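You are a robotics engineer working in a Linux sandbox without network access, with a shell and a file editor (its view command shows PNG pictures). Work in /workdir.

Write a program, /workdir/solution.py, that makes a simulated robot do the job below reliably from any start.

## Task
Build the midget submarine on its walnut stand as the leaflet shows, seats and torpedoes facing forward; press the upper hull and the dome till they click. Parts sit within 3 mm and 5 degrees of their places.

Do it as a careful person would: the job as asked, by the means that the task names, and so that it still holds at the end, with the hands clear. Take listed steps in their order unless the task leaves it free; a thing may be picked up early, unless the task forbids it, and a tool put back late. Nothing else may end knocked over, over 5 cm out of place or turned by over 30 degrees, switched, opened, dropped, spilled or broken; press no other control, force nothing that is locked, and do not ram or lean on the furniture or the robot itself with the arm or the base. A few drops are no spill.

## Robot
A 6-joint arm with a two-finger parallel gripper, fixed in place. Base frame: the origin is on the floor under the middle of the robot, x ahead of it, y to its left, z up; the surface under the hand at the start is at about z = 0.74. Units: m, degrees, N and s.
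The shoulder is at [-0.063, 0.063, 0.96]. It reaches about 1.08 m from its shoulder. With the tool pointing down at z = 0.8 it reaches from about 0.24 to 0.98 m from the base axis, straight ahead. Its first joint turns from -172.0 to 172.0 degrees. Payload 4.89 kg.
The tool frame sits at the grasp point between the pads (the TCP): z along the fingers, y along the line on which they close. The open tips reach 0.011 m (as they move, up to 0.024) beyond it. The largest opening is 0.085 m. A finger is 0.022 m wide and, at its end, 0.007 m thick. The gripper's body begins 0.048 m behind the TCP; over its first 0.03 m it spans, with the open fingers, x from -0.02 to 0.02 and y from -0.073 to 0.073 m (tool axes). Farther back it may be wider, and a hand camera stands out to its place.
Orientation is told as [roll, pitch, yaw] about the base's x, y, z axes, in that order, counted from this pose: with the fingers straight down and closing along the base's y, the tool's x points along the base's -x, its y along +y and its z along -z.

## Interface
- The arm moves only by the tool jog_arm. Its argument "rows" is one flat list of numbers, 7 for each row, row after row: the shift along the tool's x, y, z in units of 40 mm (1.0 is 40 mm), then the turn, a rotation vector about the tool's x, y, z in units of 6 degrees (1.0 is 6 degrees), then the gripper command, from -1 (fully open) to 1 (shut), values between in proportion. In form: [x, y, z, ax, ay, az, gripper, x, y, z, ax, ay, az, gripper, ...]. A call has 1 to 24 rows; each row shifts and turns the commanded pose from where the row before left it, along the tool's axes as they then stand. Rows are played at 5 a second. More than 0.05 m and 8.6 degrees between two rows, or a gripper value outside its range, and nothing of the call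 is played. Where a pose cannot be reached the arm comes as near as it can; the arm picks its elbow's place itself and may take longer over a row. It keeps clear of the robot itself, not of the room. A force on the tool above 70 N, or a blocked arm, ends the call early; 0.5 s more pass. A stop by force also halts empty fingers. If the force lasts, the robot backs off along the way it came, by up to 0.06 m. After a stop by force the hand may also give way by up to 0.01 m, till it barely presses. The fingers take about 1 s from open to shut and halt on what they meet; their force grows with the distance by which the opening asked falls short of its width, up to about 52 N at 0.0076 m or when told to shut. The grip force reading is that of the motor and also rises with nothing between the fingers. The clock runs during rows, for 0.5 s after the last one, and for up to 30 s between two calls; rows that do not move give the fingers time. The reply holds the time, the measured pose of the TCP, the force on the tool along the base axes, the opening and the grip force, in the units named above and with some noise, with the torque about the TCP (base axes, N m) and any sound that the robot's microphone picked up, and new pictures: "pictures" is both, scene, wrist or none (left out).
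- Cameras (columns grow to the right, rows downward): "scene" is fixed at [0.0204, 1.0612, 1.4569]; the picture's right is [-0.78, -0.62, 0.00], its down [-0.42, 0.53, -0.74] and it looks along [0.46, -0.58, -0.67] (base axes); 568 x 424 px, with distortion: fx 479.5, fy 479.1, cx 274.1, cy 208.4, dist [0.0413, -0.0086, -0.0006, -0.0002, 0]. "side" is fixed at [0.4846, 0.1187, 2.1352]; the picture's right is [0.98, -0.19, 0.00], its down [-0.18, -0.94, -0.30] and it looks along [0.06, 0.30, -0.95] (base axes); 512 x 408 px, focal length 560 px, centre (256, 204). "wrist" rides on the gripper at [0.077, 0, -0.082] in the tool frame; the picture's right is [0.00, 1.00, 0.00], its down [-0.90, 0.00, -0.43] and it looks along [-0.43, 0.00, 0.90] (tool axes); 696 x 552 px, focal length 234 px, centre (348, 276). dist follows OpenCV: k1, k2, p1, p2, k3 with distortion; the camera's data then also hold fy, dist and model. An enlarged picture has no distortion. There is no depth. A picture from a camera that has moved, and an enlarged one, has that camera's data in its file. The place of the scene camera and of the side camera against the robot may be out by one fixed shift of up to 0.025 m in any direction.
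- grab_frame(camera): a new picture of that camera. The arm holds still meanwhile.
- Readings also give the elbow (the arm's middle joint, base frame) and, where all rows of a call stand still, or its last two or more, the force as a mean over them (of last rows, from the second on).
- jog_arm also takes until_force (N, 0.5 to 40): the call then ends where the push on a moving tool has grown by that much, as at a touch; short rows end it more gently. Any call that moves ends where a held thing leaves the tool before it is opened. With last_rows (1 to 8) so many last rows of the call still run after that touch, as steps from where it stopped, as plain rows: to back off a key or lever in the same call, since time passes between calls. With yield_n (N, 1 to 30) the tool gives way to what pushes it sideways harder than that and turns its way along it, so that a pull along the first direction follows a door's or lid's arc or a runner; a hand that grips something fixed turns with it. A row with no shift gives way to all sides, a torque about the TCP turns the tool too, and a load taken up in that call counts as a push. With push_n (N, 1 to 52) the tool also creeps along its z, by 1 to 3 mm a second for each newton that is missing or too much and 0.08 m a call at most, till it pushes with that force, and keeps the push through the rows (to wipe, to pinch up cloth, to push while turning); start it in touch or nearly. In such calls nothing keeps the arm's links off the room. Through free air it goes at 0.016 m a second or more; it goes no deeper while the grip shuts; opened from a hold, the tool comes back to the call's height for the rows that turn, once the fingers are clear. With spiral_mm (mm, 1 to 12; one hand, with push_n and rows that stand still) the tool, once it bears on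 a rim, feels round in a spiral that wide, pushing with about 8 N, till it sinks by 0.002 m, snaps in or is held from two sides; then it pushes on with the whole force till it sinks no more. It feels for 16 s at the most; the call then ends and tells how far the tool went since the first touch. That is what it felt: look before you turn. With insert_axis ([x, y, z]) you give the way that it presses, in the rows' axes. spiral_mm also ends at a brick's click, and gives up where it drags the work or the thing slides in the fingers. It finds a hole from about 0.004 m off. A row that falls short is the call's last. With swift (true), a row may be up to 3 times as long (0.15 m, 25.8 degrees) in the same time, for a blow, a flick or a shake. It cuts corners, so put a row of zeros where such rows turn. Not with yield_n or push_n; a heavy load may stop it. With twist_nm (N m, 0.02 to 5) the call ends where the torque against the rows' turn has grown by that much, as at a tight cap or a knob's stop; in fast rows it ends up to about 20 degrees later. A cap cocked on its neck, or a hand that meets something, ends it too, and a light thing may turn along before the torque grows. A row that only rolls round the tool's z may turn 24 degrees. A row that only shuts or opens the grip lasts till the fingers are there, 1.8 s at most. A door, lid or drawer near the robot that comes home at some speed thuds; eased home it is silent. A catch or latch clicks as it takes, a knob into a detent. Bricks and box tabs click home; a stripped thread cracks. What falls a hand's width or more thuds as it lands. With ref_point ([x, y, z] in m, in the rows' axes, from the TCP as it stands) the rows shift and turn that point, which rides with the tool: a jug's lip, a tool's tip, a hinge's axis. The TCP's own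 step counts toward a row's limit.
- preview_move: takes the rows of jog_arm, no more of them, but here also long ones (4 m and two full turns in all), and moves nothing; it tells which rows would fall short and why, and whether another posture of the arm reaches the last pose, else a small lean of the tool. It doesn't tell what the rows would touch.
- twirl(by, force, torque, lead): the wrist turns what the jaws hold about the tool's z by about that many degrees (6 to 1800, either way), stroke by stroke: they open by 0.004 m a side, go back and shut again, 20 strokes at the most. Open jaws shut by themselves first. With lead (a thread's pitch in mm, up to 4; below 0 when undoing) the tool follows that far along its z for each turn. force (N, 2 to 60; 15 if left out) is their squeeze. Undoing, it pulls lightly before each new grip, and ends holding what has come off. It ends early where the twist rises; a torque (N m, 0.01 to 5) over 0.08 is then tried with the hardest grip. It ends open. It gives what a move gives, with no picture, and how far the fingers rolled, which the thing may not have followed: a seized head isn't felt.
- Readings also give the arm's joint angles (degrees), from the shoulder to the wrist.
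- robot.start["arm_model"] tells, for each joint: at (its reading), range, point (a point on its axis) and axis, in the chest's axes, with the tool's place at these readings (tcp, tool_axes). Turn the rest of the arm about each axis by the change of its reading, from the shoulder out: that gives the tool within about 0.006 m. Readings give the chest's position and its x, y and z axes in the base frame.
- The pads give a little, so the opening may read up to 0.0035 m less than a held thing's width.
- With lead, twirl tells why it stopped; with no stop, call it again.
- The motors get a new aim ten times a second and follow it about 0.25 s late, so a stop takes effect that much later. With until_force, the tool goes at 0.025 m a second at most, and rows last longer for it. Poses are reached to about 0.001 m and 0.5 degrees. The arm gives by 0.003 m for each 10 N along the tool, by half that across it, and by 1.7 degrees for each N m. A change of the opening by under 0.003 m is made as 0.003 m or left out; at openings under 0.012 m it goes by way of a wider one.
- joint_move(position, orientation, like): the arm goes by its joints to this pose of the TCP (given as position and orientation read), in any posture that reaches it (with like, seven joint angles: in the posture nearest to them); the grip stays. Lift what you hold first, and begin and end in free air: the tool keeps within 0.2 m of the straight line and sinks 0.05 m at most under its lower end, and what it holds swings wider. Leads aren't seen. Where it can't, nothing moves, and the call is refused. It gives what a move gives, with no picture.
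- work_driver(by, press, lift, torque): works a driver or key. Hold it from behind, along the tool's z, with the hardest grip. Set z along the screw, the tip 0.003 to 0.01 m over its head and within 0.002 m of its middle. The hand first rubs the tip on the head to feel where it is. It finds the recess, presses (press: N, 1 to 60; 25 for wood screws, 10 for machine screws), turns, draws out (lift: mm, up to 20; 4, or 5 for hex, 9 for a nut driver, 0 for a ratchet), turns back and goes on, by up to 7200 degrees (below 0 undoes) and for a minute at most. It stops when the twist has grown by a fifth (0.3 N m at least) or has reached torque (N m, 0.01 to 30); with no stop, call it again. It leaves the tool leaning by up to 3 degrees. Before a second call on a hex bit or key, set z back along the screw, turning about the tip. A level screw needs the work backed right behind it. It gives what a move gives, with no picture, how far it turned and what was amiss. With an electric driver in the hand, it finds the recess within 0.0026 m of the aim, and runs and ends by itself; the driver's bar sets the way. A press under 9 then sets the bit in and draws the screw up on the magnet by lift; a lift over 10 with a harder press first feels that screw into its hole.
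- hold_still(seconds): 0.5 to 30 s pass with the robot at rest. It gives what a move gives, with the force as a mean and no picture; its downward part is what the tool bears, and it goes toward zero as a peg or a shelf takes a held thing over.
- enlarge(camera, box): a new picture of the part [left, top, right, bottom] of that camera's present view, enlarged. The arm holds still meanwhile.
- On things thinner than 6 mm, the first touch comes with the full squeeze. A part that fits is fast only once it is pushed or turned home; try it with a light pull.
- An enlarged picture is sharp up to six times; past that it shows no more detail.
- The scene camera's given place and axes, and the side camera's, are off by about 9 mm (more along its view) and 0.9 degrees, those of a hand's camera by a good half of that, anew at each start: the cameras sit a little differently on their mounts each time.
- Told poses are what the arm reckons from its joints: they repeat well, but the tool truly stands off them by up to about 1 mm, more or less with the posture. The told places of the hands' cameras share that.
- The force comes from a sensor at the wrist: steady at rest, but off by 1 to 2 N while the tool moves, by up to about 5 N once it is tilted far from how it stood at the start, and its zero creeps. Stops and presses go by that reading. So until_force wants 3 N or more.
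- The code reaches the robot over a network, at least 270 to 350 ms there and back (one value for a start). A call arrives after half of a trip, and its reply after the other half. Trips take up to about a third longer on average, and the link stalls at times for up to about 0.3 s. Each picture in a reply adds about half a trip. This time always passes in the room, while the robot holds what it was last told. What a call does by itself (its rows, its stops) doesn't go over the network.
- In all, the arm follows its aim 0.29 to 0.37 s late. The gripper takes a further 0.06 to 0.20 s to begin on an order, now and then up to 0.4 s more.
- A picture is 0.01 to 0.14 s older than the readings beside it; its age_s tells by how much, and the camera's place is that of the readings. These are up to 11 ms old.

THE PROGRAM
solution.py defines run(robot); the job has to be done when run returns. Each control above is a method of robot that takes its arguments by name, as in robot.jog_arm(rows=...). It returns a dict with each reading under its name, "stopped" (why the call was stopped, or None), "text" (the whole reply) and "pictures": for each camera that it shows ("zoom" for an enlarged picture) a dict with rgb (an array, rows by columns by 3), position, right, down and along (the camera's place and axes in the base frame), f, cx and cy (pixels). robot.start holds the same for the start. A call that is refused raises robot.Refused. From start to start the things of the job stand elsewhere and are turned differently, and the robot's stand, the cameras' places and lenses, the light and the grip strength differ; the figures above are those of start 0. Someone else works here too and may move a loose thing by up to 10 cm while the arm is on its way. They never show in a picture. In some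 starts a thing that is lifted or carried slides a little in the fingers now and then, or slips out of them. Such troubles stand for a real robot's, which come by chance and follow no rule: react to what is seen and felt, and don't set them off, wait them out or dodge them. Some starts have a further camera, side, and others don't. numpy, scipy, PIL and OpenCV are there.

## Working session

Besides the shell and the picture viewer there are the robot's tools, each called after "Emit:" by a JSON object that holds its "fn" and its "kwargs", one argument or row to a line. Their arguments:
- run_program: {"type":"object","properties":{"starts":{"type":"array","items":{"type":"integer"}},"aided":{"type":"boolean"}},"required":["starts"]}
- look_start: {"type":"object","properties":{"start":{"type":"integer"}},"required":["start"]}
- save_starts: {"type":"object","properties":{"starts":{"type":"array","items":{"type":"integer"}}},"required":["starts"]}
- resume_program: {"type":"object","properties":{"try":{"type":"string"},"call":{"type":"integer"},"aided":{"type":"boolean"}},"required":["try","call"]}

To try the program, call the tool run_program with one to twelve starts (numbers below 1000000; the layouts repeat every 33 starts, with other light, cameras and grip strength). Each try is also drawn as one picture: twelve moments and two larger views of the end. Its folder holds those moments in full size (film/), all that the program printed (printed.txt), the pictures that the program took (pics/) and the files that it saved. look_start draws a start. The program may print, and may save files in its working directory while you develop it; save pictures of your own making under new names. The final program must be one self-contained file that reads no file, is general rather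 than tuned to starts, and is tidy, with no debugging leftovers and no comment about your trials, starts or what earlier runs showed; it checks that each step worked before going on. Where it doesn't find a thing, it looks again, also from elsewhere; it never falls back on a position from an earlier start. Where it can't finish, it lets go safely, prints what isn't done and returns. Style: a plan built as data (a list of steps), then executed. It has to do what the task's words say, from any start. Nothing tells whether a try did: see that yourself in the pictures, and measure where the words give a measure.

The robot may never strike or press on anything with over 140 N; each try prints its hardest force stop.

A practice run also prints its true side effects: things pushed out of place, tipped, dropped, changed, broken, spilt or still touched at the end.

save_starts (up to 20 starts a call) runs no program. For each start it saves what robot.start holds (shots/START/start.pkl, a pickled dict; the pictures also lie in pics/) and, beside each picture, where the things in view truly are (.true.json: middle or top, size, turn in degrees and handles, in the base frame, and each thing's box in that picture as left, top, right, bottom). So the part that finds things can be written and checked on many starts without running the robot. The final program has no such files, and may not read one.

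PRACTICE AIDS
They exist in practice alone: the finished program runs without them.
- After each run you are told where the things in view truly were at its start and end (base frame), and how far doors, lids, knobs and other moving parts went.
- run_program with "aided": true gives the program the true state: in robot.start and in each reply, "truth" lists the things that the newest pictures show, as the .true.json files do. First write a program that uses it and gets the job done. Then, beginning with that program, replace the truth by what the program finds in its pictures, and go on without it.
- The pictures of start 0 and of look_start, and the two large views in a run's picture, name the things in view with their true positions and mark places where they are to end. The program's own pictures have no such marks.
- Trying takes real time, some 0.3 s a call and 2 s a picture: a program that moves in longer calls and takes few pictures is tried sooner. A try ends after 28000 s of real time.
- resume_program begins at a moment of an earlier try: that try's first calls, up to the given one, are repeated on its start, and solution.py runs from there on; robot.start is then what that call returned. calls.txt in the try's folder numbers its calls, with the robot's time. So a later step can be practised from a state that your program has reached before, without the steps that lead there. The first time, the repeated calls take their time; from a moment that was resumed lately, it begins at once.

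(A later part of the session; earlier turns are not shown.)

View /tmp/a.png

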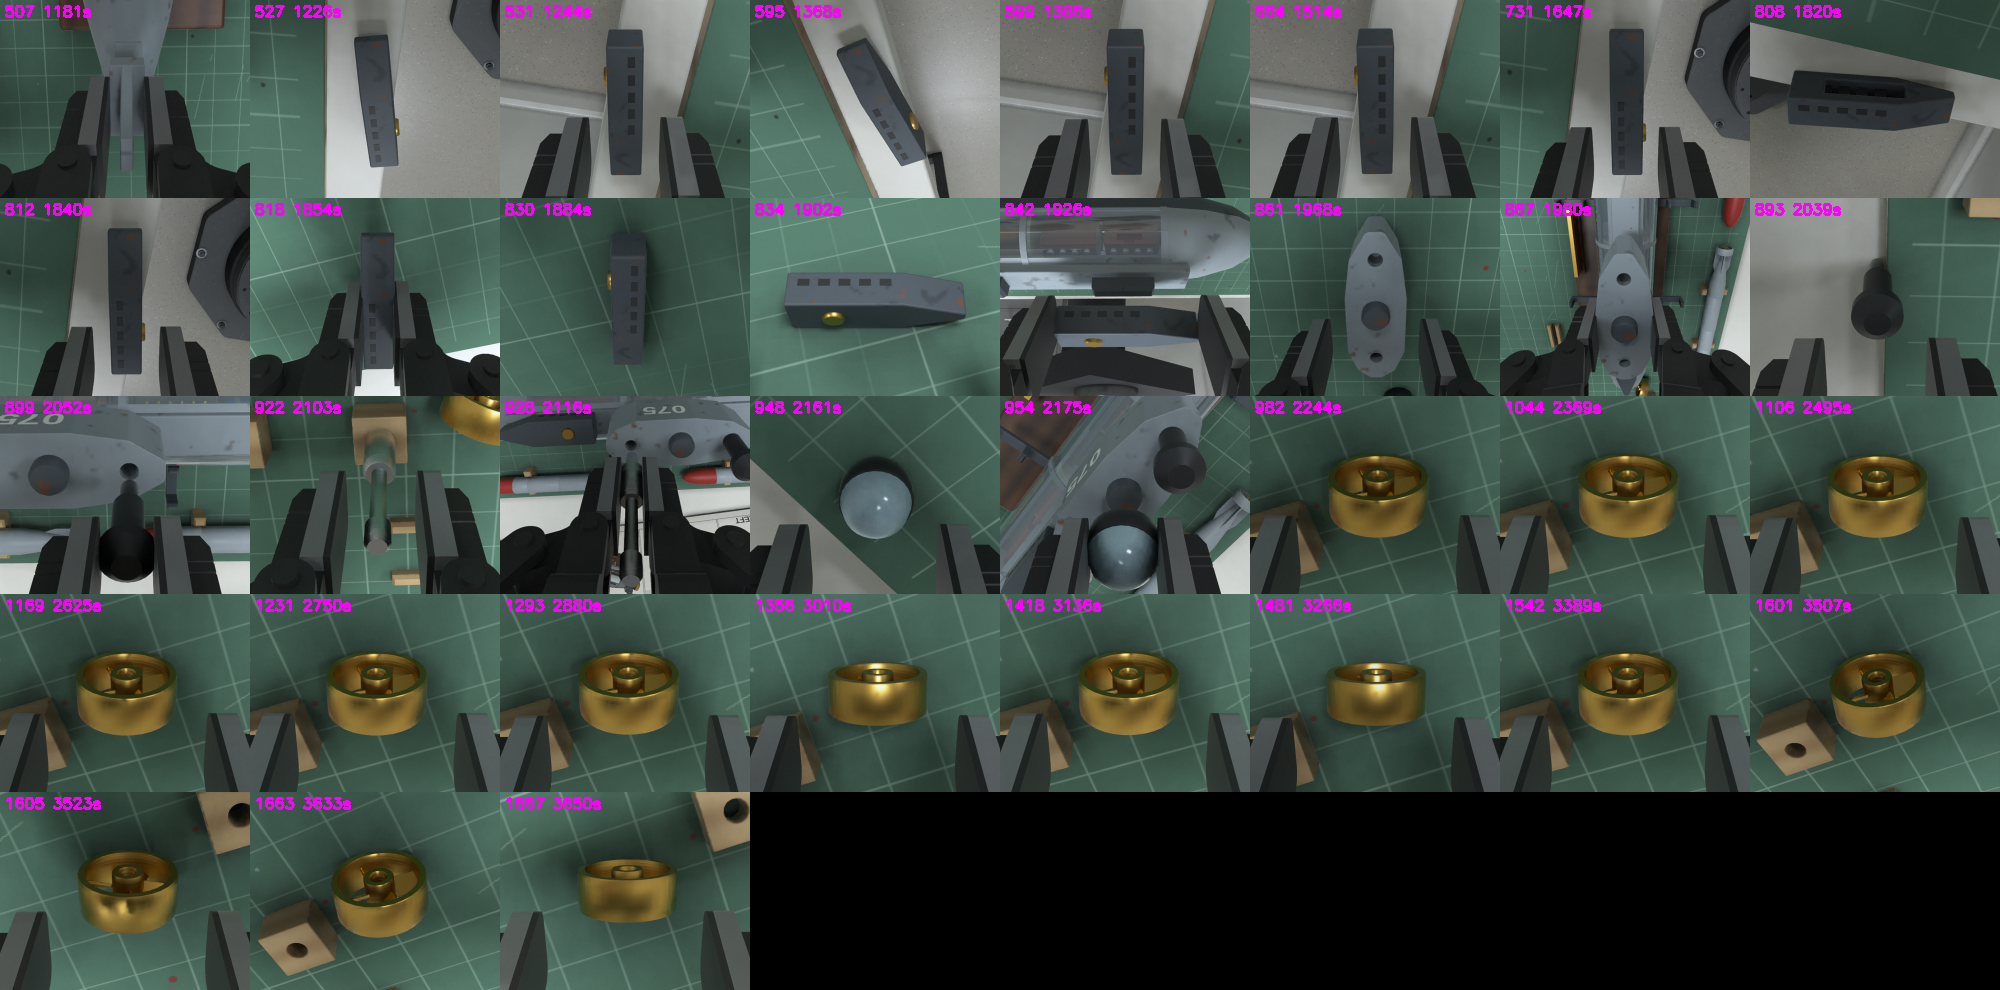

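```bash
cd /workdir; cat src/80_scout.py
```

```text
# ---------------------------------------------------------------- looking for things and at them

# Spots on the mat with the heading, slant and rise from which they are seen to calibrate the camera.
CALIBRATION = (((-200, -20), -70, 35, 20), ((0, -30), -145, 30, 20), ((0, 0), -95, 35, 15), ((-280, 20), 0, 15, 10),
               ((0, -60), 0, -5, 5), ((280, 20), 0, 15, 10), ((200, -20), 80, 35, 20), ((0, -30), 140, 30, 20))
# Rows across the mat with their least slant, and the stations along each.
SWEEP = ((-110, 15, (400, 200, 0, -200, -400)), (120, 5, (-400, -200, 0, 200, 400)))
# The parts of the bench, by centre and extent, that are searched one by one for a thing that is hard to find.
TILES = [((x, y), (150, 135)) for x in (-390, -130, 130, 390) for y in (-80, 160)]
UNDERSIDE = np.array([(x, y, 23) for x in range(-115, 116, 23) for y in (20, 40, 60)])  # of the boat, on the stand
HEAP = 125  # how high over the mat a fallen part may lie
SURE = 0.55  # the worth from which a find needs no second thought


def heading_of(mat):
    return np.degrees(np.arctan2(mat[1, 1], mat[0, 1]))


def find_mat(arm, camera):
    """Calibrates the camera on the mat and returns the mat's frame; each time it fails, it looks from elsewhere."""
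    views = [View(picture) for picture in arm.robot.start["pictures"].values()]
    for veer in (0, 15, -15, 30):
        with contextlib.suppress(Trouble):
            mat, wide, close = rough_mat(views), [], []
            for spot, heading, slant, rise in CALIBRATION:
                pose = camera.stance(carry(mat, (*spot, 0)), heading_of(mat) + heading + veer, slant, 270, rise)
                if arm.linkage.reaches(pose[None])[0]:
                    arm.move(pose)
                    wide.append(camera.shoot())
                    close.append(camera.shoot((174, 30), 2))
            views += wide
            camera.mount, mat = calibrate(wide, close, mat)
            return mat
    raise Trouble("the camera could not be calibrated on the mat")


class Scout:
    """Keeps the bench's record of things true to what the camera sees."""

    def __init__(self, camera, pilot):
        self.camera, self.pilot, self.bench, self.arm = camera, pilot, pilot.bench, pilot.arm
        self.headings = itertools.cycle((0, 25, -25, 60, -60))
        self.phantoms = []

    def usable(self, poses):
        poses = np.array(poses)
        poses = poses[self.arm.linkage.reaches(poses, 8)]
        return poses[self.pilot.gaps(poses, 30) >= 30] if len(poses) else poses

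    def sweep(self):
        """Pictures of the whole mat and of the table round it, each time from other sides."""
        views, mat, heading = [], self.bench.mat, heading_of(self.bench.mat) + next(self.headings)
        for across, least, stations in SWEEP:
            for along in stations:
                poses = self.usable([self.camera.stance(carry(mat, (along, across, 0)), heading, slant, distance, 15)
                                     for distance in (265, 340) for slant in range(least, 50, 5)])
                if len(poses):
                    self.pilot.travel(poses[0])
                    views += [self.camera.shoot((left, 50), 2) for left in
                              (174 if along < -300 else 348, 174 if along > 300 else 0)]
        return views

    def take_stock(self, focus=None):
        """Looks the bench over, most closely round a focus; if something stays missing, again and under the boat too."""
        for again in (False, True):
            views = [] if focus is None else self.close_ups(padded(focus[None], 70), 3)
            if again and (stand := self.bench.one(STAND)):
                views += self.close_ups(carry(stand.pose, UNDERSIDE), 4)
            self.account(views + self.sweep(), focus)
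            if not self.bench.missing():
                break

    def account(self, views, focus):
        """Finds anew whatever the views do not show where it was."""
        bench = self.bench
        if bench.leaflet is None:
            bench.leaflet = find_leaflet(views, bench.mat)
            if bench.leaflet:
                bench.add_fixture(bench.leaflet, bench.mat)
        evidence = [Evidence(view, bench.mat) for view in views]
        for item in evidence if bench.leaflet else ():
            item.cover(bench.leaflet, bench.mat)
        stand, lost = bench.one(STAND), []
        for thing in [thing for thing in bench.things if thing.root is not stand]:
            find = judge(thing.kind, thing.pose, evidence, bench.without(thing))
            if not plausible(find) or find.worth < 0.6 * thing.worth:
                bench.things.remove(thing)
                lost.append(thing)
        if stand:
            self.follow(stand, evidence)
        for thing, item in itertools.product(bench.things, evidence):
            item.explain(thing)
        doubtful = []
        for kind in bench.missing():
            if (thing := self.seek(kind, evidence, lost, focus)) and thing.worth < SURE - 0.1:
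                doubtful.append(thing)
        for rest in find_rests(evidence, bench.mat):
            if bench.rest_at(rest.middle) is None:
                bench.add_fixture(rest, np.eye(4))
        if stand := bench.one(STAND):
            self.survey(stand)
        for thing in doubtful:
            for _ in range(3):
                with contextlib.suppress(Trouble):
                    self.examine(thing)
                if thing in bench.things or not (thing := self.seek(thing.kind, evidence, lost, focus)):
                    break

    def follow(self, stand, evidence):
        """Finds the stand with all that is built on it, in case it was moved."""
        bench, whole = self.bench.without(*stand.family), stand.joined(stand.family)
        find = judge(whole, stand.pose, evidence, bench)
        if not convincing(find):
            find = search(whole, evidence, bench)
        if not plausible(find):
            raise Trouble("the stand is not in sight")
        stand.move(find.pose)

    def finds(self, kind, evidence, lost, focus):
        """Searches for a thing: where it was or belongs, round the focus, on the boat, and all over the bench."""
        bench, stand = self.bench, self.bench.one(STAND)
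        yield search(kind, evidence, bench)
        guesses = [thing.pose for thing in lost if thing.kind is kind]
        if kind is PERISCOPE:
            guesses += [shift(*rest.middle[:2], bench.mat[2, 3]) for rest in find_rests(evidence, bench.mat)]
        for step in PLAN:
            if step.kind is kind and (carrier := bench.one(step.carrier)) and not carrier.bears(step.place):
                guesses.append(carrier.pose @ shift(step.place))
        for guess in guesses:
            yield judge(kind, guess, evidence, bench, (5, 3, 2, 1.2, 0.7))
        heaps = [] if focus is None else [(focus, (40, 40, HEAP)), (focus, (100, 100, HEAP))]
        if stand and focus is not None:
            heaps += [(carry(stand.pose, (x, 35, 0)), (110, 90, HEAP)) for x in (-100, 90)]
        for centre, extent in heaps:
            yield search(kind, evidence, bench, carry(inverse(bench.mat), centre)[:2], extent)
        for tile in TILES:
            yield search(kind, evidence, bench, *tile)

    def seek(self, kind, evidence, lost, focus):
        """Puts the best find of a kind on record, if there is one; those far off the mat count for less.

        Finds that did not bear a closer look are passed over, till nothing else is left.
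        """
        def rank(find):
            middle = carry(inverse(bench.mat) @ find.pose, kind.shape.middle)
            return find.worth - 0.003 * max((np.abs(middle[:2]) - MAT[:2]).max() - 30, 0)

        bench, best = self.bench, None
        fresh = [item.without([thing for thing in self.phantoms if thing.kind is kind]) for item in evidence]
        for find in self.finds(kind, fresh, lost, focus):
            best = max(best or find, find, key=rank)
            if rank(best) > SURE:
                break
        if not plausible(best):
            self.phantoms = [thing for thing in self.phantoms if thing.kind is not kind]
            return None
        thing = Thing(kind, kind.nearest_twin(best.pose, bench.mat), best.worth)
        bench.things.append(thing)
        for item in evidence:
            item.explain(thing)
        return thing

    def stances(self, points, count, *left_out):
        """Tool poses from which some points are in plain sight, each from another side."""
        target = (points.min(0) + points.max(0)) / 2
        distance = 150 + 0.6 * np.linalg.norm(points - target, axis=1).max()
        poses = self.usable([self.camera.stance(target, heading, slant, distance + extra, np.clip(35 - slant, 0, 20))
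                             for heading in range(0, 360, 20) for slant in (20, 38, 55, 68) for extra in (0, 50, 110)])
        if not len(poses):
            raise Trouble("there is no place to look from")
        near = [(shape, pose) for shape, pose in self.bench.blockers(*left_out)
                if np.linalg.norm(carry(pose, shape.middle) - target) < shape.radius + 150]
        sights = (poses @ self.camera.mount)[:, :3, 3] - target
        worth = np.array([1.5 * np.mean(~hidden(points, target + sight, near)) - np.linalg.norm(sight) / 300
                          - abs(angle(sight, Z) - 42) / 100 for sight in sights])
        chosen, here, sides = [], self.arm.pose, unit(sights[:, :2])
        for _ in range(count):
            spread = np.min([np.minimum(np.linalg.norm(sides - sides[k], axis=1), 1.35) for k in chosen] or [0], axis=0)
            joints = self.arm.linkage.solve(np.r_[[here], poses])[0]
            chosen.append(np.argmax(worth + spread - np.abs(joints[1:] - joints[0]).max(1) / 600))
            here = poses[chosen[-1]]
        return poses[chosen]

    def close_ups(self, points, count, *left_out):
        views = []
        self.pilot.open_hand()
        for pose in self.stances(points, count, *left_out):
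            self.pilot.travel(pose)
            views.append(self.camera.frame_up(padded(points, 14)))
        return views

    def examine(self, thing):
        """Measures a loose thing from close by, and from all round if it is tipped, unclear or has moved."""
        tipped = angle(thing.pose[:3, 2], Z) > 10 and thing.kind.axle is not X
        for count in (4, 4, 4) if tipped else (2, 4, 4, 4):
            before, views = thing.pose, self.close_ups(thing.points, count, thing)
            find = self.recognise(thing, views)
            pose = lettering_up(find.pose, views) if thing.kind is NAMEPLATE else find.pose
            thing.move(thing.kind.nearest_twin(pose, before))
            if thing.kind.same(pose, before, 10, 181 if count > 2 else 30) and (count > 2 or find.support > 0.55):
                return thing.move(self.measure(thing, views).pose)
        raise Trouble(f"the {thing.kind.name} cannot be made out")

    def recognise(self, thing, views):
        """Finds a loose thing in close-ups of where it was; if it is not there, it is struck from the record."""
        bench, kind = self.bench.without(thing), thing.kind
        evidence = [Evidence(view, bench.mat, bench.things) for view in views]
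        find = judge(kind, thing.pose, evidence, bench)
        for extent in ((50, 50), (50, 50, HEAP)):
            if not convincing(find):
                find = search(kind, evidence, bench, carry(inverse(bench.mat), thing.middle)[:2], extent)
        find = disambiguate(kind, find, evidence, bench, thorough=True)
        if not convincing(find):
            self.bench.things.remove(thing)
            self.phantoms.append(thing)
            raise Trouble(f"the {kind.name} is not where it was")
        return find

    def measure(self, thing, views):
        """Fits a thing freely, from where it is thought to be."""
        return best_fit(thing.kind.shape, thing.pose, views, self.bench.blockers(thing),
                        hops_along(*thing.pose[:3, :3].T), slack=(4, 4, 4, 5, 5, 5))

    def confirm(self, part, place, views):
        """A part's fit: square in its place, unless it clearly lies otherwise. The boat as a whole may heel."""
        square = fit(part.kind.shape, part.kind.nearest_twin(place, part.pose), views, self.bench.blockers(part),
                     (2, 1.5, 1, 0.7), (0.2, 0.2, 0.2, 0.01, 0.01, 0.5))
        odds = -1 if part.kind is LOWER_HULL else 0.22
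        free = self.measure(part, views) if square.support < 0.9 - odds else square
        return square if square.support > free.support - odds else free

    def align(self, thing, views, *left_out):
        """Shifts the stand on the mat till a thing of the assembly, with what is mounted on it, fits the views."""
        parts = [part for part in thing.family if part not in left_out]
        found = best_fit(thing.joined(parts).shape, thing.pose, views, self.bench.blockers(*parts),
                         hops_along(*thing.pose[:3, :2].T, lengths=(3,)), slack=(3, 3, 0.01, 0.001, 0.001, 1))
        if found.support < 0.4:
            raise Trouble(f"the {thing.kind.name} is not where it should be")
        thing.root.move(found.pose @ inverse(thing.pose) @ thing.root.pose)

    def survey(self, stand):
        """Measures the stand itself from all round; it is taken to lie flat on the mat."""
        flat = swing(stand.pose[:3, 2], Z) @ frame(stand.pose[:3, :3])
        stand.move(shift(*stand.pose[:2, 3], self.bench.mat[2, 3]) @ flat)
        self.align(stand, self.close_ups(stand.points, 3, *stand.family), *stand.family[1:])

    def sight(self, thing, points):
        """Places a thing as it lies from where the hand now is: by its own edges, or by all that is joined to it."""
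        for subject, room, enough in ((thing, 0, 0.42), (thing.root, 60, 0.34)):
            kind = subject.joined(subject.family) if room else thing.kind
            view = self.camera.frame_up(padded(points, room))
            pivot = carry(inverse(subject.pose), points.mean(0))
            found = fit(kind.shape, subject.pose, [view], self.bench.blockers(*subject.family if room else [thing]),
                        (2.5, 1.5, 1, 0.7), (0.6, 0.6, 0.02 if thing.root.kind is STAND else 0.15, 0.001, 0.001, 0.5), pivot=pivot)
            moved = apart(found.pose @ shift(pivot), subject.pose @ shift(pivot))
            if found.support > enough and found.length > 40 and np.all(np.less(moved, (2.5, 3))):
                return thing.root.move(found.pose @ inverse(subject.pose) @ thing.root.pose)
        raise Trouble(f"the {thing.kind.name} is not where it was")

    def sight_load(self, doubt=0.0):
        """Measures how the load sits between the fingers; tells whether it has slid.

        From one picture, a slide downwards looks much like a shift across. So the load is taken to sit
        as it was gripped, or else to have sunk, or else to have turned too, unless the edges say otherwise.
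        """
        arm, kind, guess, closing = self.arm, self.arm.load.kind, self.arm.load_pose, self.arm.pose[:3, 1]
        view = self.camera.frame_up(padded(carry(guess, kind.outermost), 12))
        view.screens.pop()
        down = unit(closing * closing[2] - Z)
        pivot = carry(arm.hold, (0, 0, tip_depth(arm.opening) - 5))
        fitting = dict(shape=kind.shape, guess=guess, views=[view], blockers=(), pivot=pivot, blind=closing)
        sliding = dict(fitting, drift=0.3, axes=np.array([np.cross(closing, down), closing, down]).T)
        turns = [about(carry(guess, pivot), turn(closing, degrees)) for degrees in (5, -5, 12, -12)]
        fits = (fit(**fitting, reaches=(2.5, 1.5, 1, 0.6), slack=(0.5, 0.5, 0.1, 0.1, 0.5, 0.1), axes=arm.pose[:3, :3]),
                best_fit(**sliding, hops=hops_along(down), slack=(0.03, 0.3, 8, 0.3, 0.5, 0.3)),
                best_fit(**sliding, hops=(hops_along(down) + turns) * 2, slack=(0.03, 0.3, 8, 0.3, 10, 0.3)))
        strayed = np.linalg.norm(carry(fits[0].pose, pivot) - carry(guess, pivot)) > 0.9
        choice = np.argmax([found.support - odds * (1 - doubt) for found, odds in zip(fits, (0.3 * strayed, 0.12, 0.24))])
        if fits[choice].support < (0.35 if choice else 0.25) or not kind.same(fits[choice].pose, guess, 20, 30):
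            raise Trouble(f"the {kind.name} has shifted in the fingers")
        arm.hold = inverse(fits[choice].pose) @ arm.pose
        return choice > 0


def lettering_up(pose, views):
    """The nameplate's pose, or that pose upside down if the lettering lies in its lower half."""
    def roughness(pose):
        x, z = np.meshgrid(np.arange(-29, 29, 0.5), np.arange(14.3, 17.5, 0.5))
        strips = [sample(view.shades, view.project(carry(pose, np.stack(
            [x, 0 * x + 2.04 * np.sign(carry(inverse(pose), view.eye)[1]), z], -1)))) for view in views]
        return np.percentile(np.abs(np.diff(strips, axis=2)).mean(-1), 70, axis=(1, 2)).sum()

    flipped = pose @ half_turn(X, NAMEPLATE.shape.middle)
    return flipped if roughness(flipped) > roughness(pose) else pose


def padded(points, by):
    return (points[:, None] + by * np.r_[np.eye(3), -np.eye(3)]).reshape(-1, 3)


def plausible(find):
    return find.worth > 0.1


def convincing(find):
    return find.worth > 0.15 and find.support > 0.4
```

```bash
cd /workdir; sed -n 136,166p src/20_kit.py; cat src/58_ground.py; cat dev/solution_dev.py; cat dev/wrap.py | head -120
```

```text
        for side in SIDES:
            yield Solid(box((x - 3, x + 3), (12 * side, 59.4 * side), (-27.9, -24.3)), "slate")
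            yield Solid(box((x - 3, x + 3), (12 * side, 20.6 * side), (-24.3, -12)), "slate")
        for y in np.outer(SIDES, (CRADLE_Y - 10.95, CRADLE_Y + 10.95)).ravel():
            yield Solid(tapered((x - 3, x + 3), (y - 1.5, y + 1.5), (-24.4, -13.75), (0.8, 0.8, 1.5)), "slate")


def upper_hull():
    def shell(profile, paint):
        return Solid(lathe(X, profile, sides=12, arc=(0, 180)), paint)

    yield shell(HULL[:3] + [(-82.8, 24)], "grey")
    yield shell([(108.3, 24)] + HULL[3:], "grey")
    yield shell([(-82.8, 23.7), (108.3, 23.7)], "glass")
    for x in (-14.3, 43.6):
        yield shell([(x - 1.6, 24.6), (x + 1.6, 24.6)], "grey")
    yield Solid(prism(X, [(-12, 20.9), (12, 20.9), (-6.2, 23.3), (6.2, 23.3), (0, 24.1)], (-82.8, 108.3)), "grey")
    yield Solid(box((-70, 122), 9, (20, 26.8)), "grey")
    yield Solid(box((-151.8, -118.4), 5.6, (3, 18)), "grey")
    for x, y, z in (((-8, 32), 5, (26.8, 33.8)), ((75, 105), 4, (26.8, 33.8)), ((-144, -126), 2.9, (18, 25))):
        yield Solid(tapered(x, y, z, (1, 1, 1.3)), "slate")


def stand():
    yield Solid(box(124.85, (-21.8, 84.85), (0, 18.1), 3.1, 3), "walnut")
    yield Solid(box(39.8, (-18.85, -7.25), (18.1, 25.65)), "walnut", [box(35.45, (-15.6, -10.55), (19.3, 25.9))])
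    for pillar in ((-65.8, -40.25), (60.25, 85.8)):
        yield Solid(box(pillar, (28.15, 51.85), (18.1, 45.7)), "brass", [box((-60.4, 80.4), (31.65, 48.35), (37.4, 46))])


def tip_depth(opening):


# ---------------------------------------------------------------- what else is on the table

def raised_points(views, mat):
    """Features that two views agree on and that stand above the table, off the mat."""
    sift, matcher, features = cv2.SIFT_create(500), cv2.BFMatcher(), []
    for view in views:
        keys, marks = sift.detectAndCompute(view.rgb, 1 - silhouette(view, *view.screens[0]))
        if len(keys) > 10:
            features.append((view.eye, view.rays(np.array([key.pt for key in keys])), marks))
    found = [np.zeros((0, 3))]
    for (a, rays_a, marks_a), (b, rays_b, marks_b) in itertools.combinations(features, 2):
        if 100 < np.linalg.norm(a - b) < 320:
            pairs = [(m.queryIdx, m.trainIdx) for m, rival in matcher.knnMatch(marks_a, marks_b, 2)
                     if m.distance < 0.8 * rival.distance]
            i, j = np.array(pairs, int).reshape(-1, 2).T
            normal = np.cross(rays_a[i], rays_b[j])
            depth = np.sum(np.cross(b - a, rays_b[j]) * normal, 1) / (np.sum(normal ** 2, 1) + 1e-9)
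            found.append((a + rays_a[i] * depth[:, None])[(np.abs(unit(normal) @ (b - a)) < 2) & (depth > 50)])
    points = carry(inverse(mat), np.concatenate(found))
    beyond = (np.abs(points[:, :2]) - MAT[:2]).max(1)
    return points[(beyond > 0) & (beyond < 300) & (points[:, 2] > 0) & (points[:, 2] < 250)]


def find_leaflet(views, mat):
    """The wedge under the leaning leaflet, in the mat's frame; None if there is no such card."""
    points, best = raised_points(views, mat), []
    for _ in range(300 if len(points) > 30 else 0):
        a, b, c = points[RANDOM.choice(len(points), 3, replace=False)]
        normal = unit(np.cross(b - a, c - a))
        if 0.2 < abs(normal[2]) < 0.95:
            best = max(best, points[np.abs((points - a) @ normal) < 2.5], key=len)
    if len(best) < 30:
        return None
    normal = np.linalg.svd(best - best.mean(0), full_matrices=False)[2][2]
    normal *= np.sign(normal[2])
    side = unit(np.cross(Z, normal))
    slope = np.cross(normal, side)
    foot = best.mean(0) - slope * (best[:, 2].mean() + MAT[2]) / slope[2]
    ends = np.percentile((best - foot) @ side, (0.5, 99.5)) + (-35, 35)
    card = np.array([foot + side * end + slope * rise for end in ends for rise in (0, 340)])
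    return Shape([Solid(np.r_[card, card * (1, 1, 0) - Z * (MAT[2] + 1)], "table")])


def paint_votes(evidence, points, paint):
    """In how many views each point has the colour of a paint."""
    return sum(evidence_table()[PAINT_INDEX[paint]][item.at(points)] > 0 for item in evidence)


def mat_cells(mat, pitch):
    return carry(mat, np.stack(np.meshgrid(*[np.arange(pitch / 2 - half, half, pitch) for half in MAT[:2]], [0]), -1)[:, :, 0])


def find_rests(evidence, mat):
    """The wooden rests on the mat, each as a block over its foot."""
    def wooden(points):
        wood = paint_votes(evidence, points, "wood")
        return (wood >= 2) & (wood > 3 * paint_votes(evidence, points, "mat"))

    cells = mat_cells(mat, 2.0)
    feet = cv2.morphologyEx(wooden(cells + Z).astype(np.uint8), cv2.MORPH_OPEN, np.ones((2, 2)))
    count, labels = cv2.connectedComponents(cv2.dilate(feet, np.ones((5, 5))))
    rests = []
    for foot in (cells[(labels == k) & (feet > 0)] for k in range(1, count)):
        if len(foot) >= 8:
            height = 5 + 3 * sum(wooden(foot + Z * level).mean() > 0.25 for level in (5, 8, 11))
            rests.append(Shape([Solid((foot[:, None] + box(1, 1, (0, height))).reshape(-1, 3), "wood")]))
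    return rests
import sys; sys.path.insert(0,'/workdir/dev')
from wrap import *
RUN,CK,CALL='030_start3319',654,686
def run(robot):
    tolog(); verbose(); sol.TRIES_PER_STEP=8; sol.SNAGS=(Trouble,)
    try:
        if not RUN: return sol.run(Proxy(robot))
        robot,arm,cam,bench,done=restore(robot,RUN,CK); robot.n=CALL; arm.asked=arm.opening; scout=Scout(cam,Pilot(arm,bench)); scout.n_stock=1
        b=Builder(scout); b.surveyed=CK==CALL; b.done={k:bench.things[i] for k,i in (done or {}).items()}; b.clicks_before={k:-1 for k in b.done}
        b.focus=carry(bench.mat,(-80,80,20)); sol.PLAN[:]=sol.PLAN[:11]
        print('left',b.build()); b.retire()
    except Exception: traceback.print_exc(file=sys.stdout)
"""dev wrapper: logging proxy, checkpoints"""
import resource,sys,pickle,time,os,traceback; sys.path.insert(0,'/workdir/dev')
import sol
from sol import *
np.set_printoptions(suppress=True,precision=2,linewidth=200)
KINDS={k.name:k for k in INVENTORY}
class Proxy:
    def __init__(s,robot,start=None,n=0):
        s.r=robot; s.start=start or robot.start; s.n=n; s.Refused=robot.Refused; s.verbose=False
    def __getattr__(s,name):
        f=getattr(s.r,name)
        def g(**k):
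            rep=f(**k); s.n+=1
            if rep.get('stopped') or s.verbose and name!='enlarge' or 'click' in rep['text'] or 'thud' in rep['text']:
                print('   #%d %s t=%.1f'%(s.n,name,rep['time_s']),{a:b for a,b in k.items() if a!='rows'},len(k.get('rows',[]))//7,np.array(rep['position'])*1000,rep['orientation'],'F',rep['wrist_force'],'M',rep['moment'],'op',rep['opening'],rep['finger_force'],'|',rep['stopped'],[l for l in rep['text'].split('\n') if 'click' in l or 'thud' in l],[k for k in rep if k not in s.start and k not in ('text','stopped','mean force')] if 'click' in rep['text'] else '')
            odd=[l for l in rep['text'].split('\n') if l.split(':')[0] not in USUAL and not l.startswith(('stopped','joints allow'))]
            if odd and name=='jog_arm': print('   #%d ODD'%s.n,odd,[k for k in rep if k not in s.start and k not in USUAL])
            return rep
        return g
USUAL={'time_s','position','orientation','wrist_force','mean force','moment','opening','finger_force','joint angles','elbow','chest position','chest axes','',"joints allow a turn about the tool's z of"}
SHOTS=[]
_shoot=Camera.shoot
def shoot(self,*a,**k):
    v=_shoot(self,*a,**k); v.n=self.arm.robot.n
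    with open('shots.pkl','ab') as f: pickle.dump(dict(n=v.n,f=v.f,centre=v.centre,tool=v.tool,opening=self.arm.opening,load=self.arm.load and (self.arm.load.kind.name,self.arm.load_pose),mount=self.mount,cast=v.cast),f)
    return v
Camera.shoot=shoot
def dump_bench(b):
    ix={id(t):i for i,t in enumerate(b.things)}
    return dict(mat=b.mat,things=[(t.kind.name,t.pose,t.carrier is not None,[ix[id(r)] for r in t.riders]) for t in b.things],worth=[t.worth for t in b.things],
        fixtures=[(f.kind.shape.solids,f.pose) for f in b.fixtures[1:]],leaflet=b.leaflet and b.leaflet.solids)
def load_bench(d):
    b=Bench(d['mat']); b.things=[Thing(KINDS[n],p) for n,p,_,_ in d['things']]
    for t,(_,_,m,r) in zip(b.things,d['things']): t.riders=[b.things[i] for i in r]; [setattr(q,'carrier',t) for q in t.riders]
    for t,w in zip(b.things,d.get('worth',[])): t.worth=w
    for so,p in d['fixtures']: b.add_fixture(Shape(so),p)
    b.leaflet=d['leaflet'] and Shape(d['leaflet'])
    return b
def checkpoint(robot,cam,bench,extra=None,tag=''):
    if not os.path.exists('start.pkl'): pickle.dump(robot.start,open('start.pkl','wb'))
    pickle.dump(dict(n=robot.n,mount=cam.mount,bench=dump_bench(bench),asked=cam.arm.asked,extra=extra),open('ck%d.pkl'%robot.n,'wb'))
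    print('== checkpoint',robot.n,tag,'t=%.0f cpu=%.0f mem=%d'%(cam.arm.reply['time_s'],time.process_time(),resource.getrusage(0).ru_maxrss/1024))
def restore(robot,run,n):
    d=pickle.load(open(f'/workdir/runs/{run}/ck{n}.pkl','rb'))
    px=Proxy(robot,pickle.load(open(f'/workdir/runs/{run}/start.pkl','rb')),n)
    arm=Arm(px); arm.note(robot.start); arm.aim=arm.pose; arm.asked=d['asked']; cam=Camera(arm); cam.mount=d['mount']
    return px,arm,cam,load_bench(d['bench']),d['extra']
def rel(ref,T):
    D=inverse(ref)@T; return 't%s r%s'%(D[:3,3].round(2),np.degrees(spin_vector(D)).round(2))
def show_bench(b):
    for t in b.things: print('  ',t.kind.name,carry(inverse(b.mat),t.middle).round(1),'tilt %.1f'%angle(t.pose[:3,2],Z),'base',t.middle.round(1))
    print('   rests',[carry(inverse(b.mat),f.middle).round().tolist() for f in b.fixtures[1:]])
def logged(cls,name,fn):
    f=getattr(cls,name); inner=getattr(sol,fn)
    def g(self,*a,**k):
        def fit2(shape,guess,views,*b,**c):
            r=inner(shape,guess,views,*b,**c); kn=next((k.name for k in INVENTORY if k.shape is shape),'whole'); print('    %s %s #%s: %s sup %.2f len %d'%(name,kn,views[-1].n,rel(guess,r.pose),r.support,r.length))
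            with open('fits.pkl','ab') as fh: pickle.dump(dict(name=name,kind=kn,guess=guess,pose=r.pose,views=[v.n for v in views],bench=[(t.kind.name,t.pose) for t in self.bench.things]),fh)
            return r
        setattr(sol,fn,fit2)
        try: return f(self,*a,**k)
        finally: setattr(sol,fn,inner)
    setattr(cls,name,g)
for n,fn in (('sight','fit'),('measure','best_fit'),('align','best_fit')): logged(Scout,n,fn)
_cf=Scout.confirm
def cf(self,part,place,views):
    f0=sol.fit; out=[]
    def f(*a,**k):
        r=f0(*a,**k)
        if not out: out.append(r); print('    square %s #%s: %s sup %.2f len %d'%(part.kind.name,views[-1].n,rel(a[1],r.pose),r.support,r.length))
        return r
    sol.fit=f
    try: r=_cf(self,part,place,views)
    finally: sol.fit=f0
    with open('fits.pkl','ab') as fh: pickle.dump(dict(name='confirm',kind=part.kind.name,guess=place,pose=r.pose,views=[v.n for v in views],bench=[(t.kind.name,t.pose) for t in self.bench.things]),fh)
    print('  RESULT',part.kind.name,'square' if r is out[0] else 'FREE',rel(place,part.kind.nearest_twin(r.pose,place)),'%.2f/%d'%(r.support,r.length)); return r
Scout.confirm=cf
_sl=Scout.sight_load
def sl(self,*x):
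    a=self.arm; g=a.load_pose; out=[]; f0,b0=sol.fit,sol.best_fit
    def f(*x,**k):
        r=f0(*x,**k)
        if not out: out.append(r)
        return r
    def b(*x,**k): r=b0(*x,**k); out.append(r); return r
    sol.fit,sol.best_fit=f,b; slid=None
    try: slid=_sl(self,*x); return slid
    finally:
        sol.fit,sol.best_fit=f0,b0; print('    %s #%d'%('SLID '+rel(g,a.load_pose) if slid else 'load',a.robot.n),*['%s %.2f/%d |'%(rel(g,r.pose),r.support,r.length) for r in out])
        with open('fits.pkl','ab') as fh: pickle.dump(dict(name='load',kind=a.load.kind.name,guess=g,pose=a.load_pose,views=[a.robot.n]),fh)
Scout.sight_load=sl
_seek=Scout.seek
def seek(self,kind,*ev):
    t=_seek(self,kind,*ev)
    if getattr(self,'n_stock',0)>1 or not t or t.worth<.45: print('    seek',kind.name,t and '%.2f %s tilt %d'%(t.worth,carry(inverse(self.bench.mat),t.middle).round(),angle(t.pose[:3,2],Z)))
    return t
Scout.seek=seek
_ts=Scout.account
def ts(self,*a): pickle.dump(dict(bench=dump_bench(self.bench),views=[v.n for v in a[0]],focus=a[1],mount=self.camera.mount),open('acc%d.pkl'%self.arm.robot.n,'wb')); self.n_stock=getattr(self,'n_stock',0)+1; _ts(self,*a); print('  stock taken t=%.0f cpu=%.0f'%(self.arm.reply['time_s'],time.process_time()))
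Scout.account=ts
def tolog(): sys.stdout=open('log.txt','w',buffering=1)
def verbose():
    """logs takes, seats, presses, results; checkpoints after each step"""
    take,seat,press,check,rock,play=Fitter.take,Fitter.seat,Arm.press,Builder.check,Fitter.rock,Arm.play
    def take2(s,thing,plan):
        print('TAKE',thing.kind.name,'final %d cost %.1f w %.1f open %d/%d tilt %d>%d'%(plan.final,plan.cost,plan.width,plan.opening,plan.release or -1,angle((plan.source@plan.hold)[:3,2],-Z),-1 if plan.goal is None else angle((plan.goal@plan.hold)[:3,2],-Z)),'tip',carry(plan.hold,(0,0,tip_depth(plan.width))).round(1),'axis',plan.hold[:3,1].round(),'#%d t=%.0f'%(s.arm.robot.n,s.arm.reply['time_s']))
        take(s,thing,plan); print('    held: op %.1f f %s'%(s.arm.opening,s.arm.reply['finger_force']))
    def seat2(s,step,tool,way):
        g=tool@inverse(s.arm.hold); s.goal=g; r=seat(s,step,tool,way); print('  in %.1f'%r,rel(g,s.arm.load_pose),'#%d'%s.arm.robot.n); return r
    def rock2(s,*a): rock(s,*a); print('  rocked',rel(s.goal,s.arm.load_pose))
    def press2(s,way,force,free,reach):
        out=[]; p0=s.pose
        def play2(*a,**k): r=play(s,*a,**k); out.append('%.1f:%.0f'%((s.pose-p0)[:3,3]@way,(free-s.force)@way)); return r
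        s.play=play2
        try: return press(s,way,force,free,reach)
        finally: del s.play; print('  press',force,' '.join(out))
    right=Fitter.right
    def right2(s,hull): print('RIGHTING %.1f'%(90-angle(hull.pose[:3,1],Z))); right(s,hull); print('  force',s.arm.force)
    Fitter.right=right2
    adv=Builder.advance
```

```bash
cd /workdir; python dev/presheet.py 033_start5007 1330 1900 0.25 11 0 > /tmp/o.txt; head -1 /tmp/o.txt; wc -l /tmp/o.txt
```

```text
338 338
123 /tmp/o.txt
```

View /tmp/a.png

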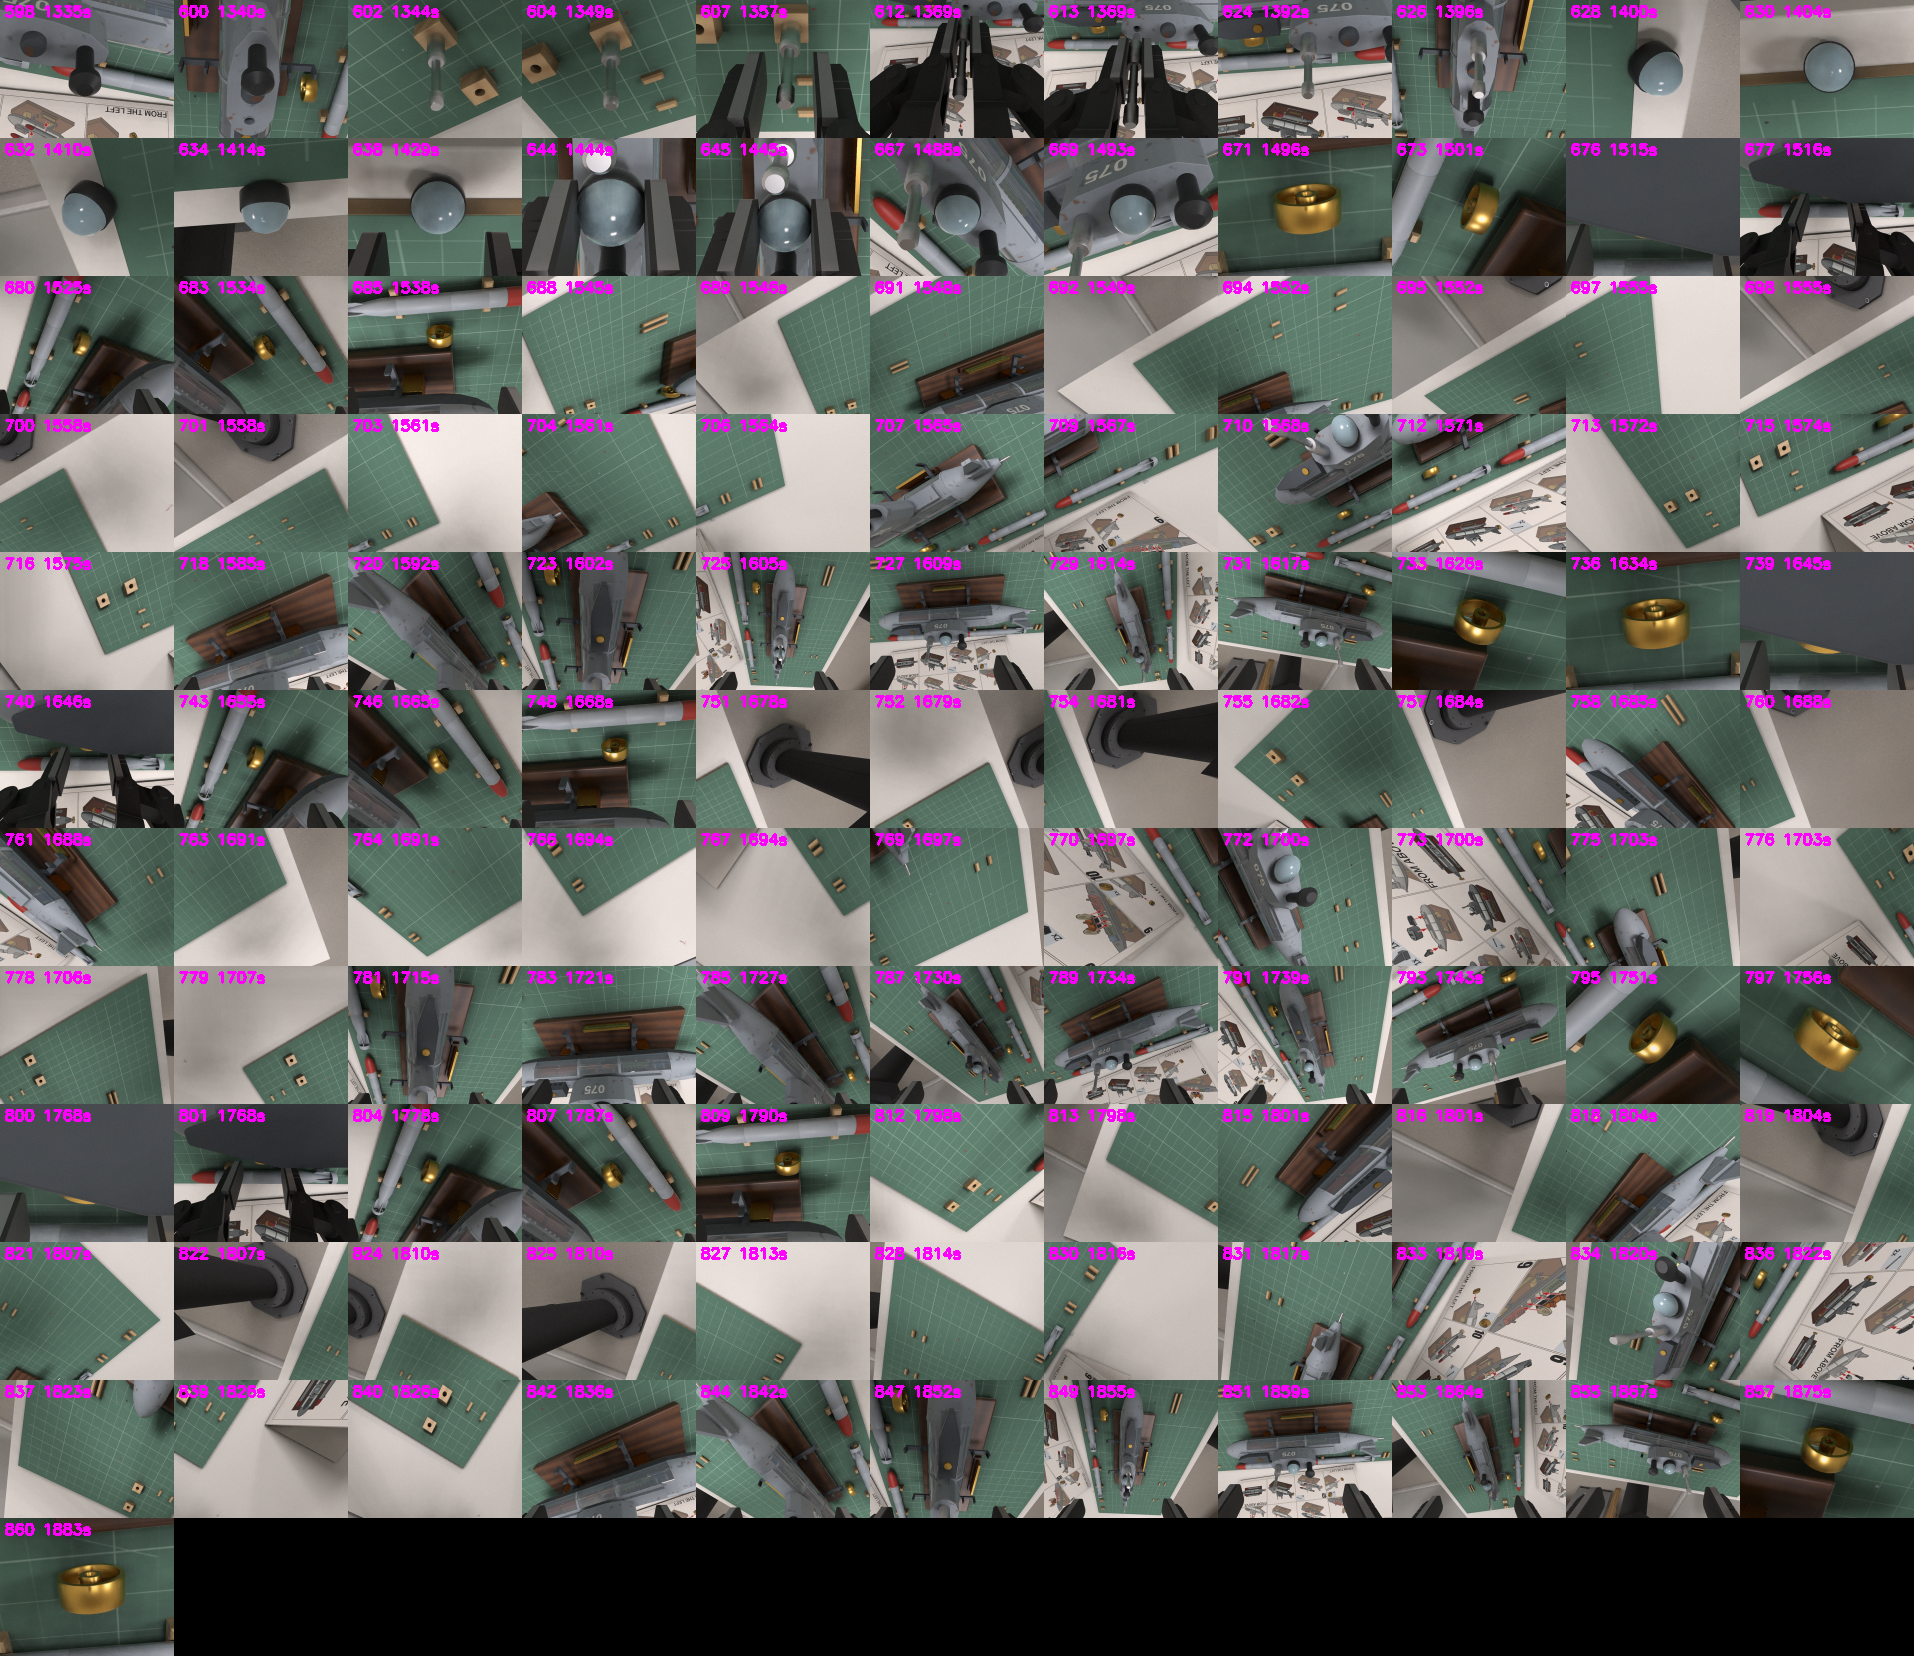

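```bash
cd /workdir; cat dev/ed.py; cat dev/kin.py; cat build.sh; grep -n "def hidden" -A14 src/*.py; sed -n 120,175p dev/wrap.py
```

```text
def sub(fn,a,b,n=1):
    fn='/workdir/'+fn; s=open(fn).read(); assert a in s,(fn,a); open(fn,'w').write(s.replace(a,b) if n==0 else s.replace(a,b,n))
def cut(fn,a,b,new):
    """replace from marker a up to (not including) marker b; b=None: to the end"""
    fn='/workdir/'+fn; s=open(fn).read(); i=s.index(a); j=len(s) if b is None else s.index(b,i+1); open(fn,'w').write(s[:i]+new+s[j:])
"""kinematic dry run of the whole plan from a checkpoint, no vision, no physics"""
from wrap import *
import glob
def state(run,n=None):
    run=f'/workdir/runs/{run}'
    if n is None: n=min(int(f.split('ck')[-1][:-4]) for f in glob.glob(f'{run}/ck*.pkl'))
    d=pickle.load(open(f'{run}/ck{n}.pkl','rb')); st=pickle.load(open(f'{run}/start.pkl','rb'))
    class R: start=st; n=0
    return KArm(R),load_bench(d['bench']),d
class KArm(Arm):
    rows=0; worst=99
    def play(s,poses,rest=0,**o):
        s.rows+=len(poses)+rest+4
        if len(poses):
            if not s.linkage.reaches(np.array(poses),0).all(): print('     !! unreachable rows',traceback.extract_stack(limit=3)[0].name)
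            if getattr(s,'bench',None) and traceback.extract_stack(limit=3)[0].name in('travel','click','right','let_go'): s.audit([s.pose]+list(poses))
            s.pose=s.aim=poses[-1]
        s.opening=max(s.asked,getattr(s,'width',0))
    def audit(s,poses):
        P=[between(A,B,k) for A,B in zip(poses,poses[1:]) for k in np.arange(1,9)/8]; worst=(99,)
        for i,T in enumerate(P):
            op=round(max(s.asked,getattr(s,'width',0)) if s.load or i>32 else s.opening+(s.asked-s.opening)*i/32)
            for t in s.bench.things:
                if np.linalg.norm(t.middle-T[:3,3])<t.kind.shape.radius+150: worst=min(worst,(gripper(op).clearance(carry(inverse(T)@t.pose,t.kind.fine_skin),4).min(),t.kind.name,i,len(P),op))
        if worst[0]<.7: print('     !! close',worst,[f.name for f in traceback.extract_stack(limit=6)[:-2]])
    def settle(s,goal,*a): s.play([goal])
    def press(s,*a): return s.pose
    def feel(s,goal,force,step):
        f=sys._getframe(1).f_code.co_name
        if f=='set_down': s.play(s.line(s.aim,shift(0,0,6)@goal,step)); return True
        s.play(s.line(s.aim,goal,step)); return f=='click'
class KCam(Camera):
    def frame_up(s,*a): pass
class KScout(Scout):
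    def examine(s,t): s.close_ups(t.points,2,t)
    def sight(s,*a): pass
    def sight_load(s,*a): return False
    def measure(s,t,v): return Fit(t.pose,1,99)
    def confirm(s,t,p,v): return Fit(t.pose,1,99)
    def align(s,*a): pass
    def take_stock(s,*a): pass
class KFit(Fitter):
    def take(s,thing,plan):
        s.log.append('%s%s(%.1f %d>%d w%d/%d)'%(thing.kind.name,'' if plan.final else '*',plan.cost,angle((plan.source@plan.hold)[:3,2],-Z),-1 if plan.goal is None else angle((plan.goal@plan.hold)[:3,2],-Z),plan.width,plan.opening)) if plan.cost>s.show or not plan.final else 0
        s.arm.width=plan.width; Fitter.take(s,thing,plan)
    def seat(s,step,tool,*a): s.arm.pose=s.arm.aim=tool; return 0.
    def let_go(s,o): s.arm.width=0; Fitter.let_go(s,o)
    def click(s,*a): Fitter.click(s,*a); s.arm.clicks+=1; return True
def dry(run,n=None,show=1.5,edit=None):
    arm,bench,d=state(run,n); cam=KCam(arm); cam.mount=d['mount']; b=Builder(KScout(cam,Pilot(arm,bench))); b.fitter=KFit(b.scout); b.fitter.log=[]; b.fitter.show=show
    b.done={k:bench.things[i] for k,i in (d['extra'] or {}).items()}; b.surveyed=True; sol.TRIES_PER_STEP=5; t=time.process_time()
    if edit: edit(bench)
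    if os.environ.get('AUDIT'): arm.bench=bench
    b.build(); print(run,'left',len(b.left()),'rows %ds cpu %ds'%(arm.rows/5,time.process_time()-t),' '.join(b.fitter.log)); return b
if __name__=='__main__':
    for r in sys.argv[1:]: dry(r)
#!/bin/bash
# concatenates src into dev/sol.py (for development) 
cd /workdir; cat src/*.py > dev/sol.py
src/50_fit.py:8:def hidden(points, eye, blockers):
src/50_fit.py-9-    """Which points lie behind other things, given as (shape, pose)."""
src/50_fit.py-10-    behind = np.zeros(len(points), bool)
src/50_fit.py-11-    for shape, pose in blockers:
src/50_fit.py-12-        origin, local = carry(inverse(pose), eye), carry(inverse(pose), points)
src/50_fit.py-13-        behind |= shape.cast(origin, unit(local - origin))[0] < np.linalg.norm(local - origin, axis=1) - 0.3
src/50_fit.py-14-    return behind
src/50_fit.py-15-
src/50_fit.py-16-
src/50_fit.py-17-def seen_outline(shape, pose, view, blockers, spacing):
src/50_fit.py-18-    outline = shape.outline(carry(inverse(pose), view.eye), spacing)
src/50_fit.py-19-    points = carry(pose, outline.points)
src/50_fit.py-20-    seen = view.shows(view.project(points), 4)
src/50_fit.py-21-    seen[seen] = ~hidden(points[seen], view.eye, [*view.screens, *blockers])
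src/50_fit.py-22-    return Outline(*(column[seen] for column in outline))
    adv=Builder.advance
    def adv2(s,step,*a):
        checkpoint(s.arm.robot,s.scout.camera,s.bench,{k:s.bench.things.index(t) for k,t in s.done.items()},'before '+step.label); adv(s,step,*a)
    Builder.advance=adv2
    Fitter.take,Fitter.seat,Arm.press,Fitter.rock=take2,seat2,press2,rock2
def sabotage(p=.35,most=8,seed=None,always=()):
    """practice only: lets go of a part in mid-carry, to exercise the recovery"""
    rng=np.random.default_rng(seed); ins,play=Fitter.insert,Arm.play; st=dict(seen=set(),n=0,armed=None)
    def ins2(s,step,*a):
        if step.label not in st['seen'] and st['n']<most and rng.random()<(.85 if step.label in always else p): st['armed']=s.bench
        st['seen'].add(step.label)
        try: ins(s,step,*a)
        finally: st['armed']=None
    def play2(s,poses,*a,**k):
        b=st['armed']
        if not b or len(poses)<4: return play(s,poses,*a,**k)
        st['armed']=None; P=np.array([carry(inverse(b.one(STAND).pose)@T@inverse(s.hold),s.load.kind.shape.middle) for T in poses])
        w=np.r_[0,np.linalg.norm(np.diff(P[:,:2],axis=0),axis=1)]*np.where((np.abs(P[:,0])<190)&(np.abs(P[:,1]-35)<100),1,.12)+1e-6
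        i=max(1,rng.choice(len(w),p=w/w.sum())-1); st['n']+=1; print('DROP',s.load.kind.name,'at',P[i].round(),'#%d'%s.robot.n)
        s.load=None; poses=[s.aim,*poses[:i+2]]; g=lambda o:float(np.clip(1-2*o/85,-1,1))
        rows=[[*q[:3,3]/40,*np.degrees(spin_vector(q))/6,g(s.asked+22 if j>=i else s.asked)] for j,q in enumerate(inverse(A)@B for A,B in zip(poses,poses[1:]))]
        rows+=[[0]*6+[g(s.asked+22)]]*2; cut=max(len(rows)-24,0)
        for c in [rows[j:min(j+24,cut)] for j in range(0,cut,24)]+[rows[cut:]]: s.note(s.robot.jog_arm(rows=np.ravel(c).tolist()))
        s.aim=s.pose; s.asked=min(s.asked+22,85); raise Trouble('it slipped out of the fingers')
    Fitter.insert,Arm.play=ins2,play2
```

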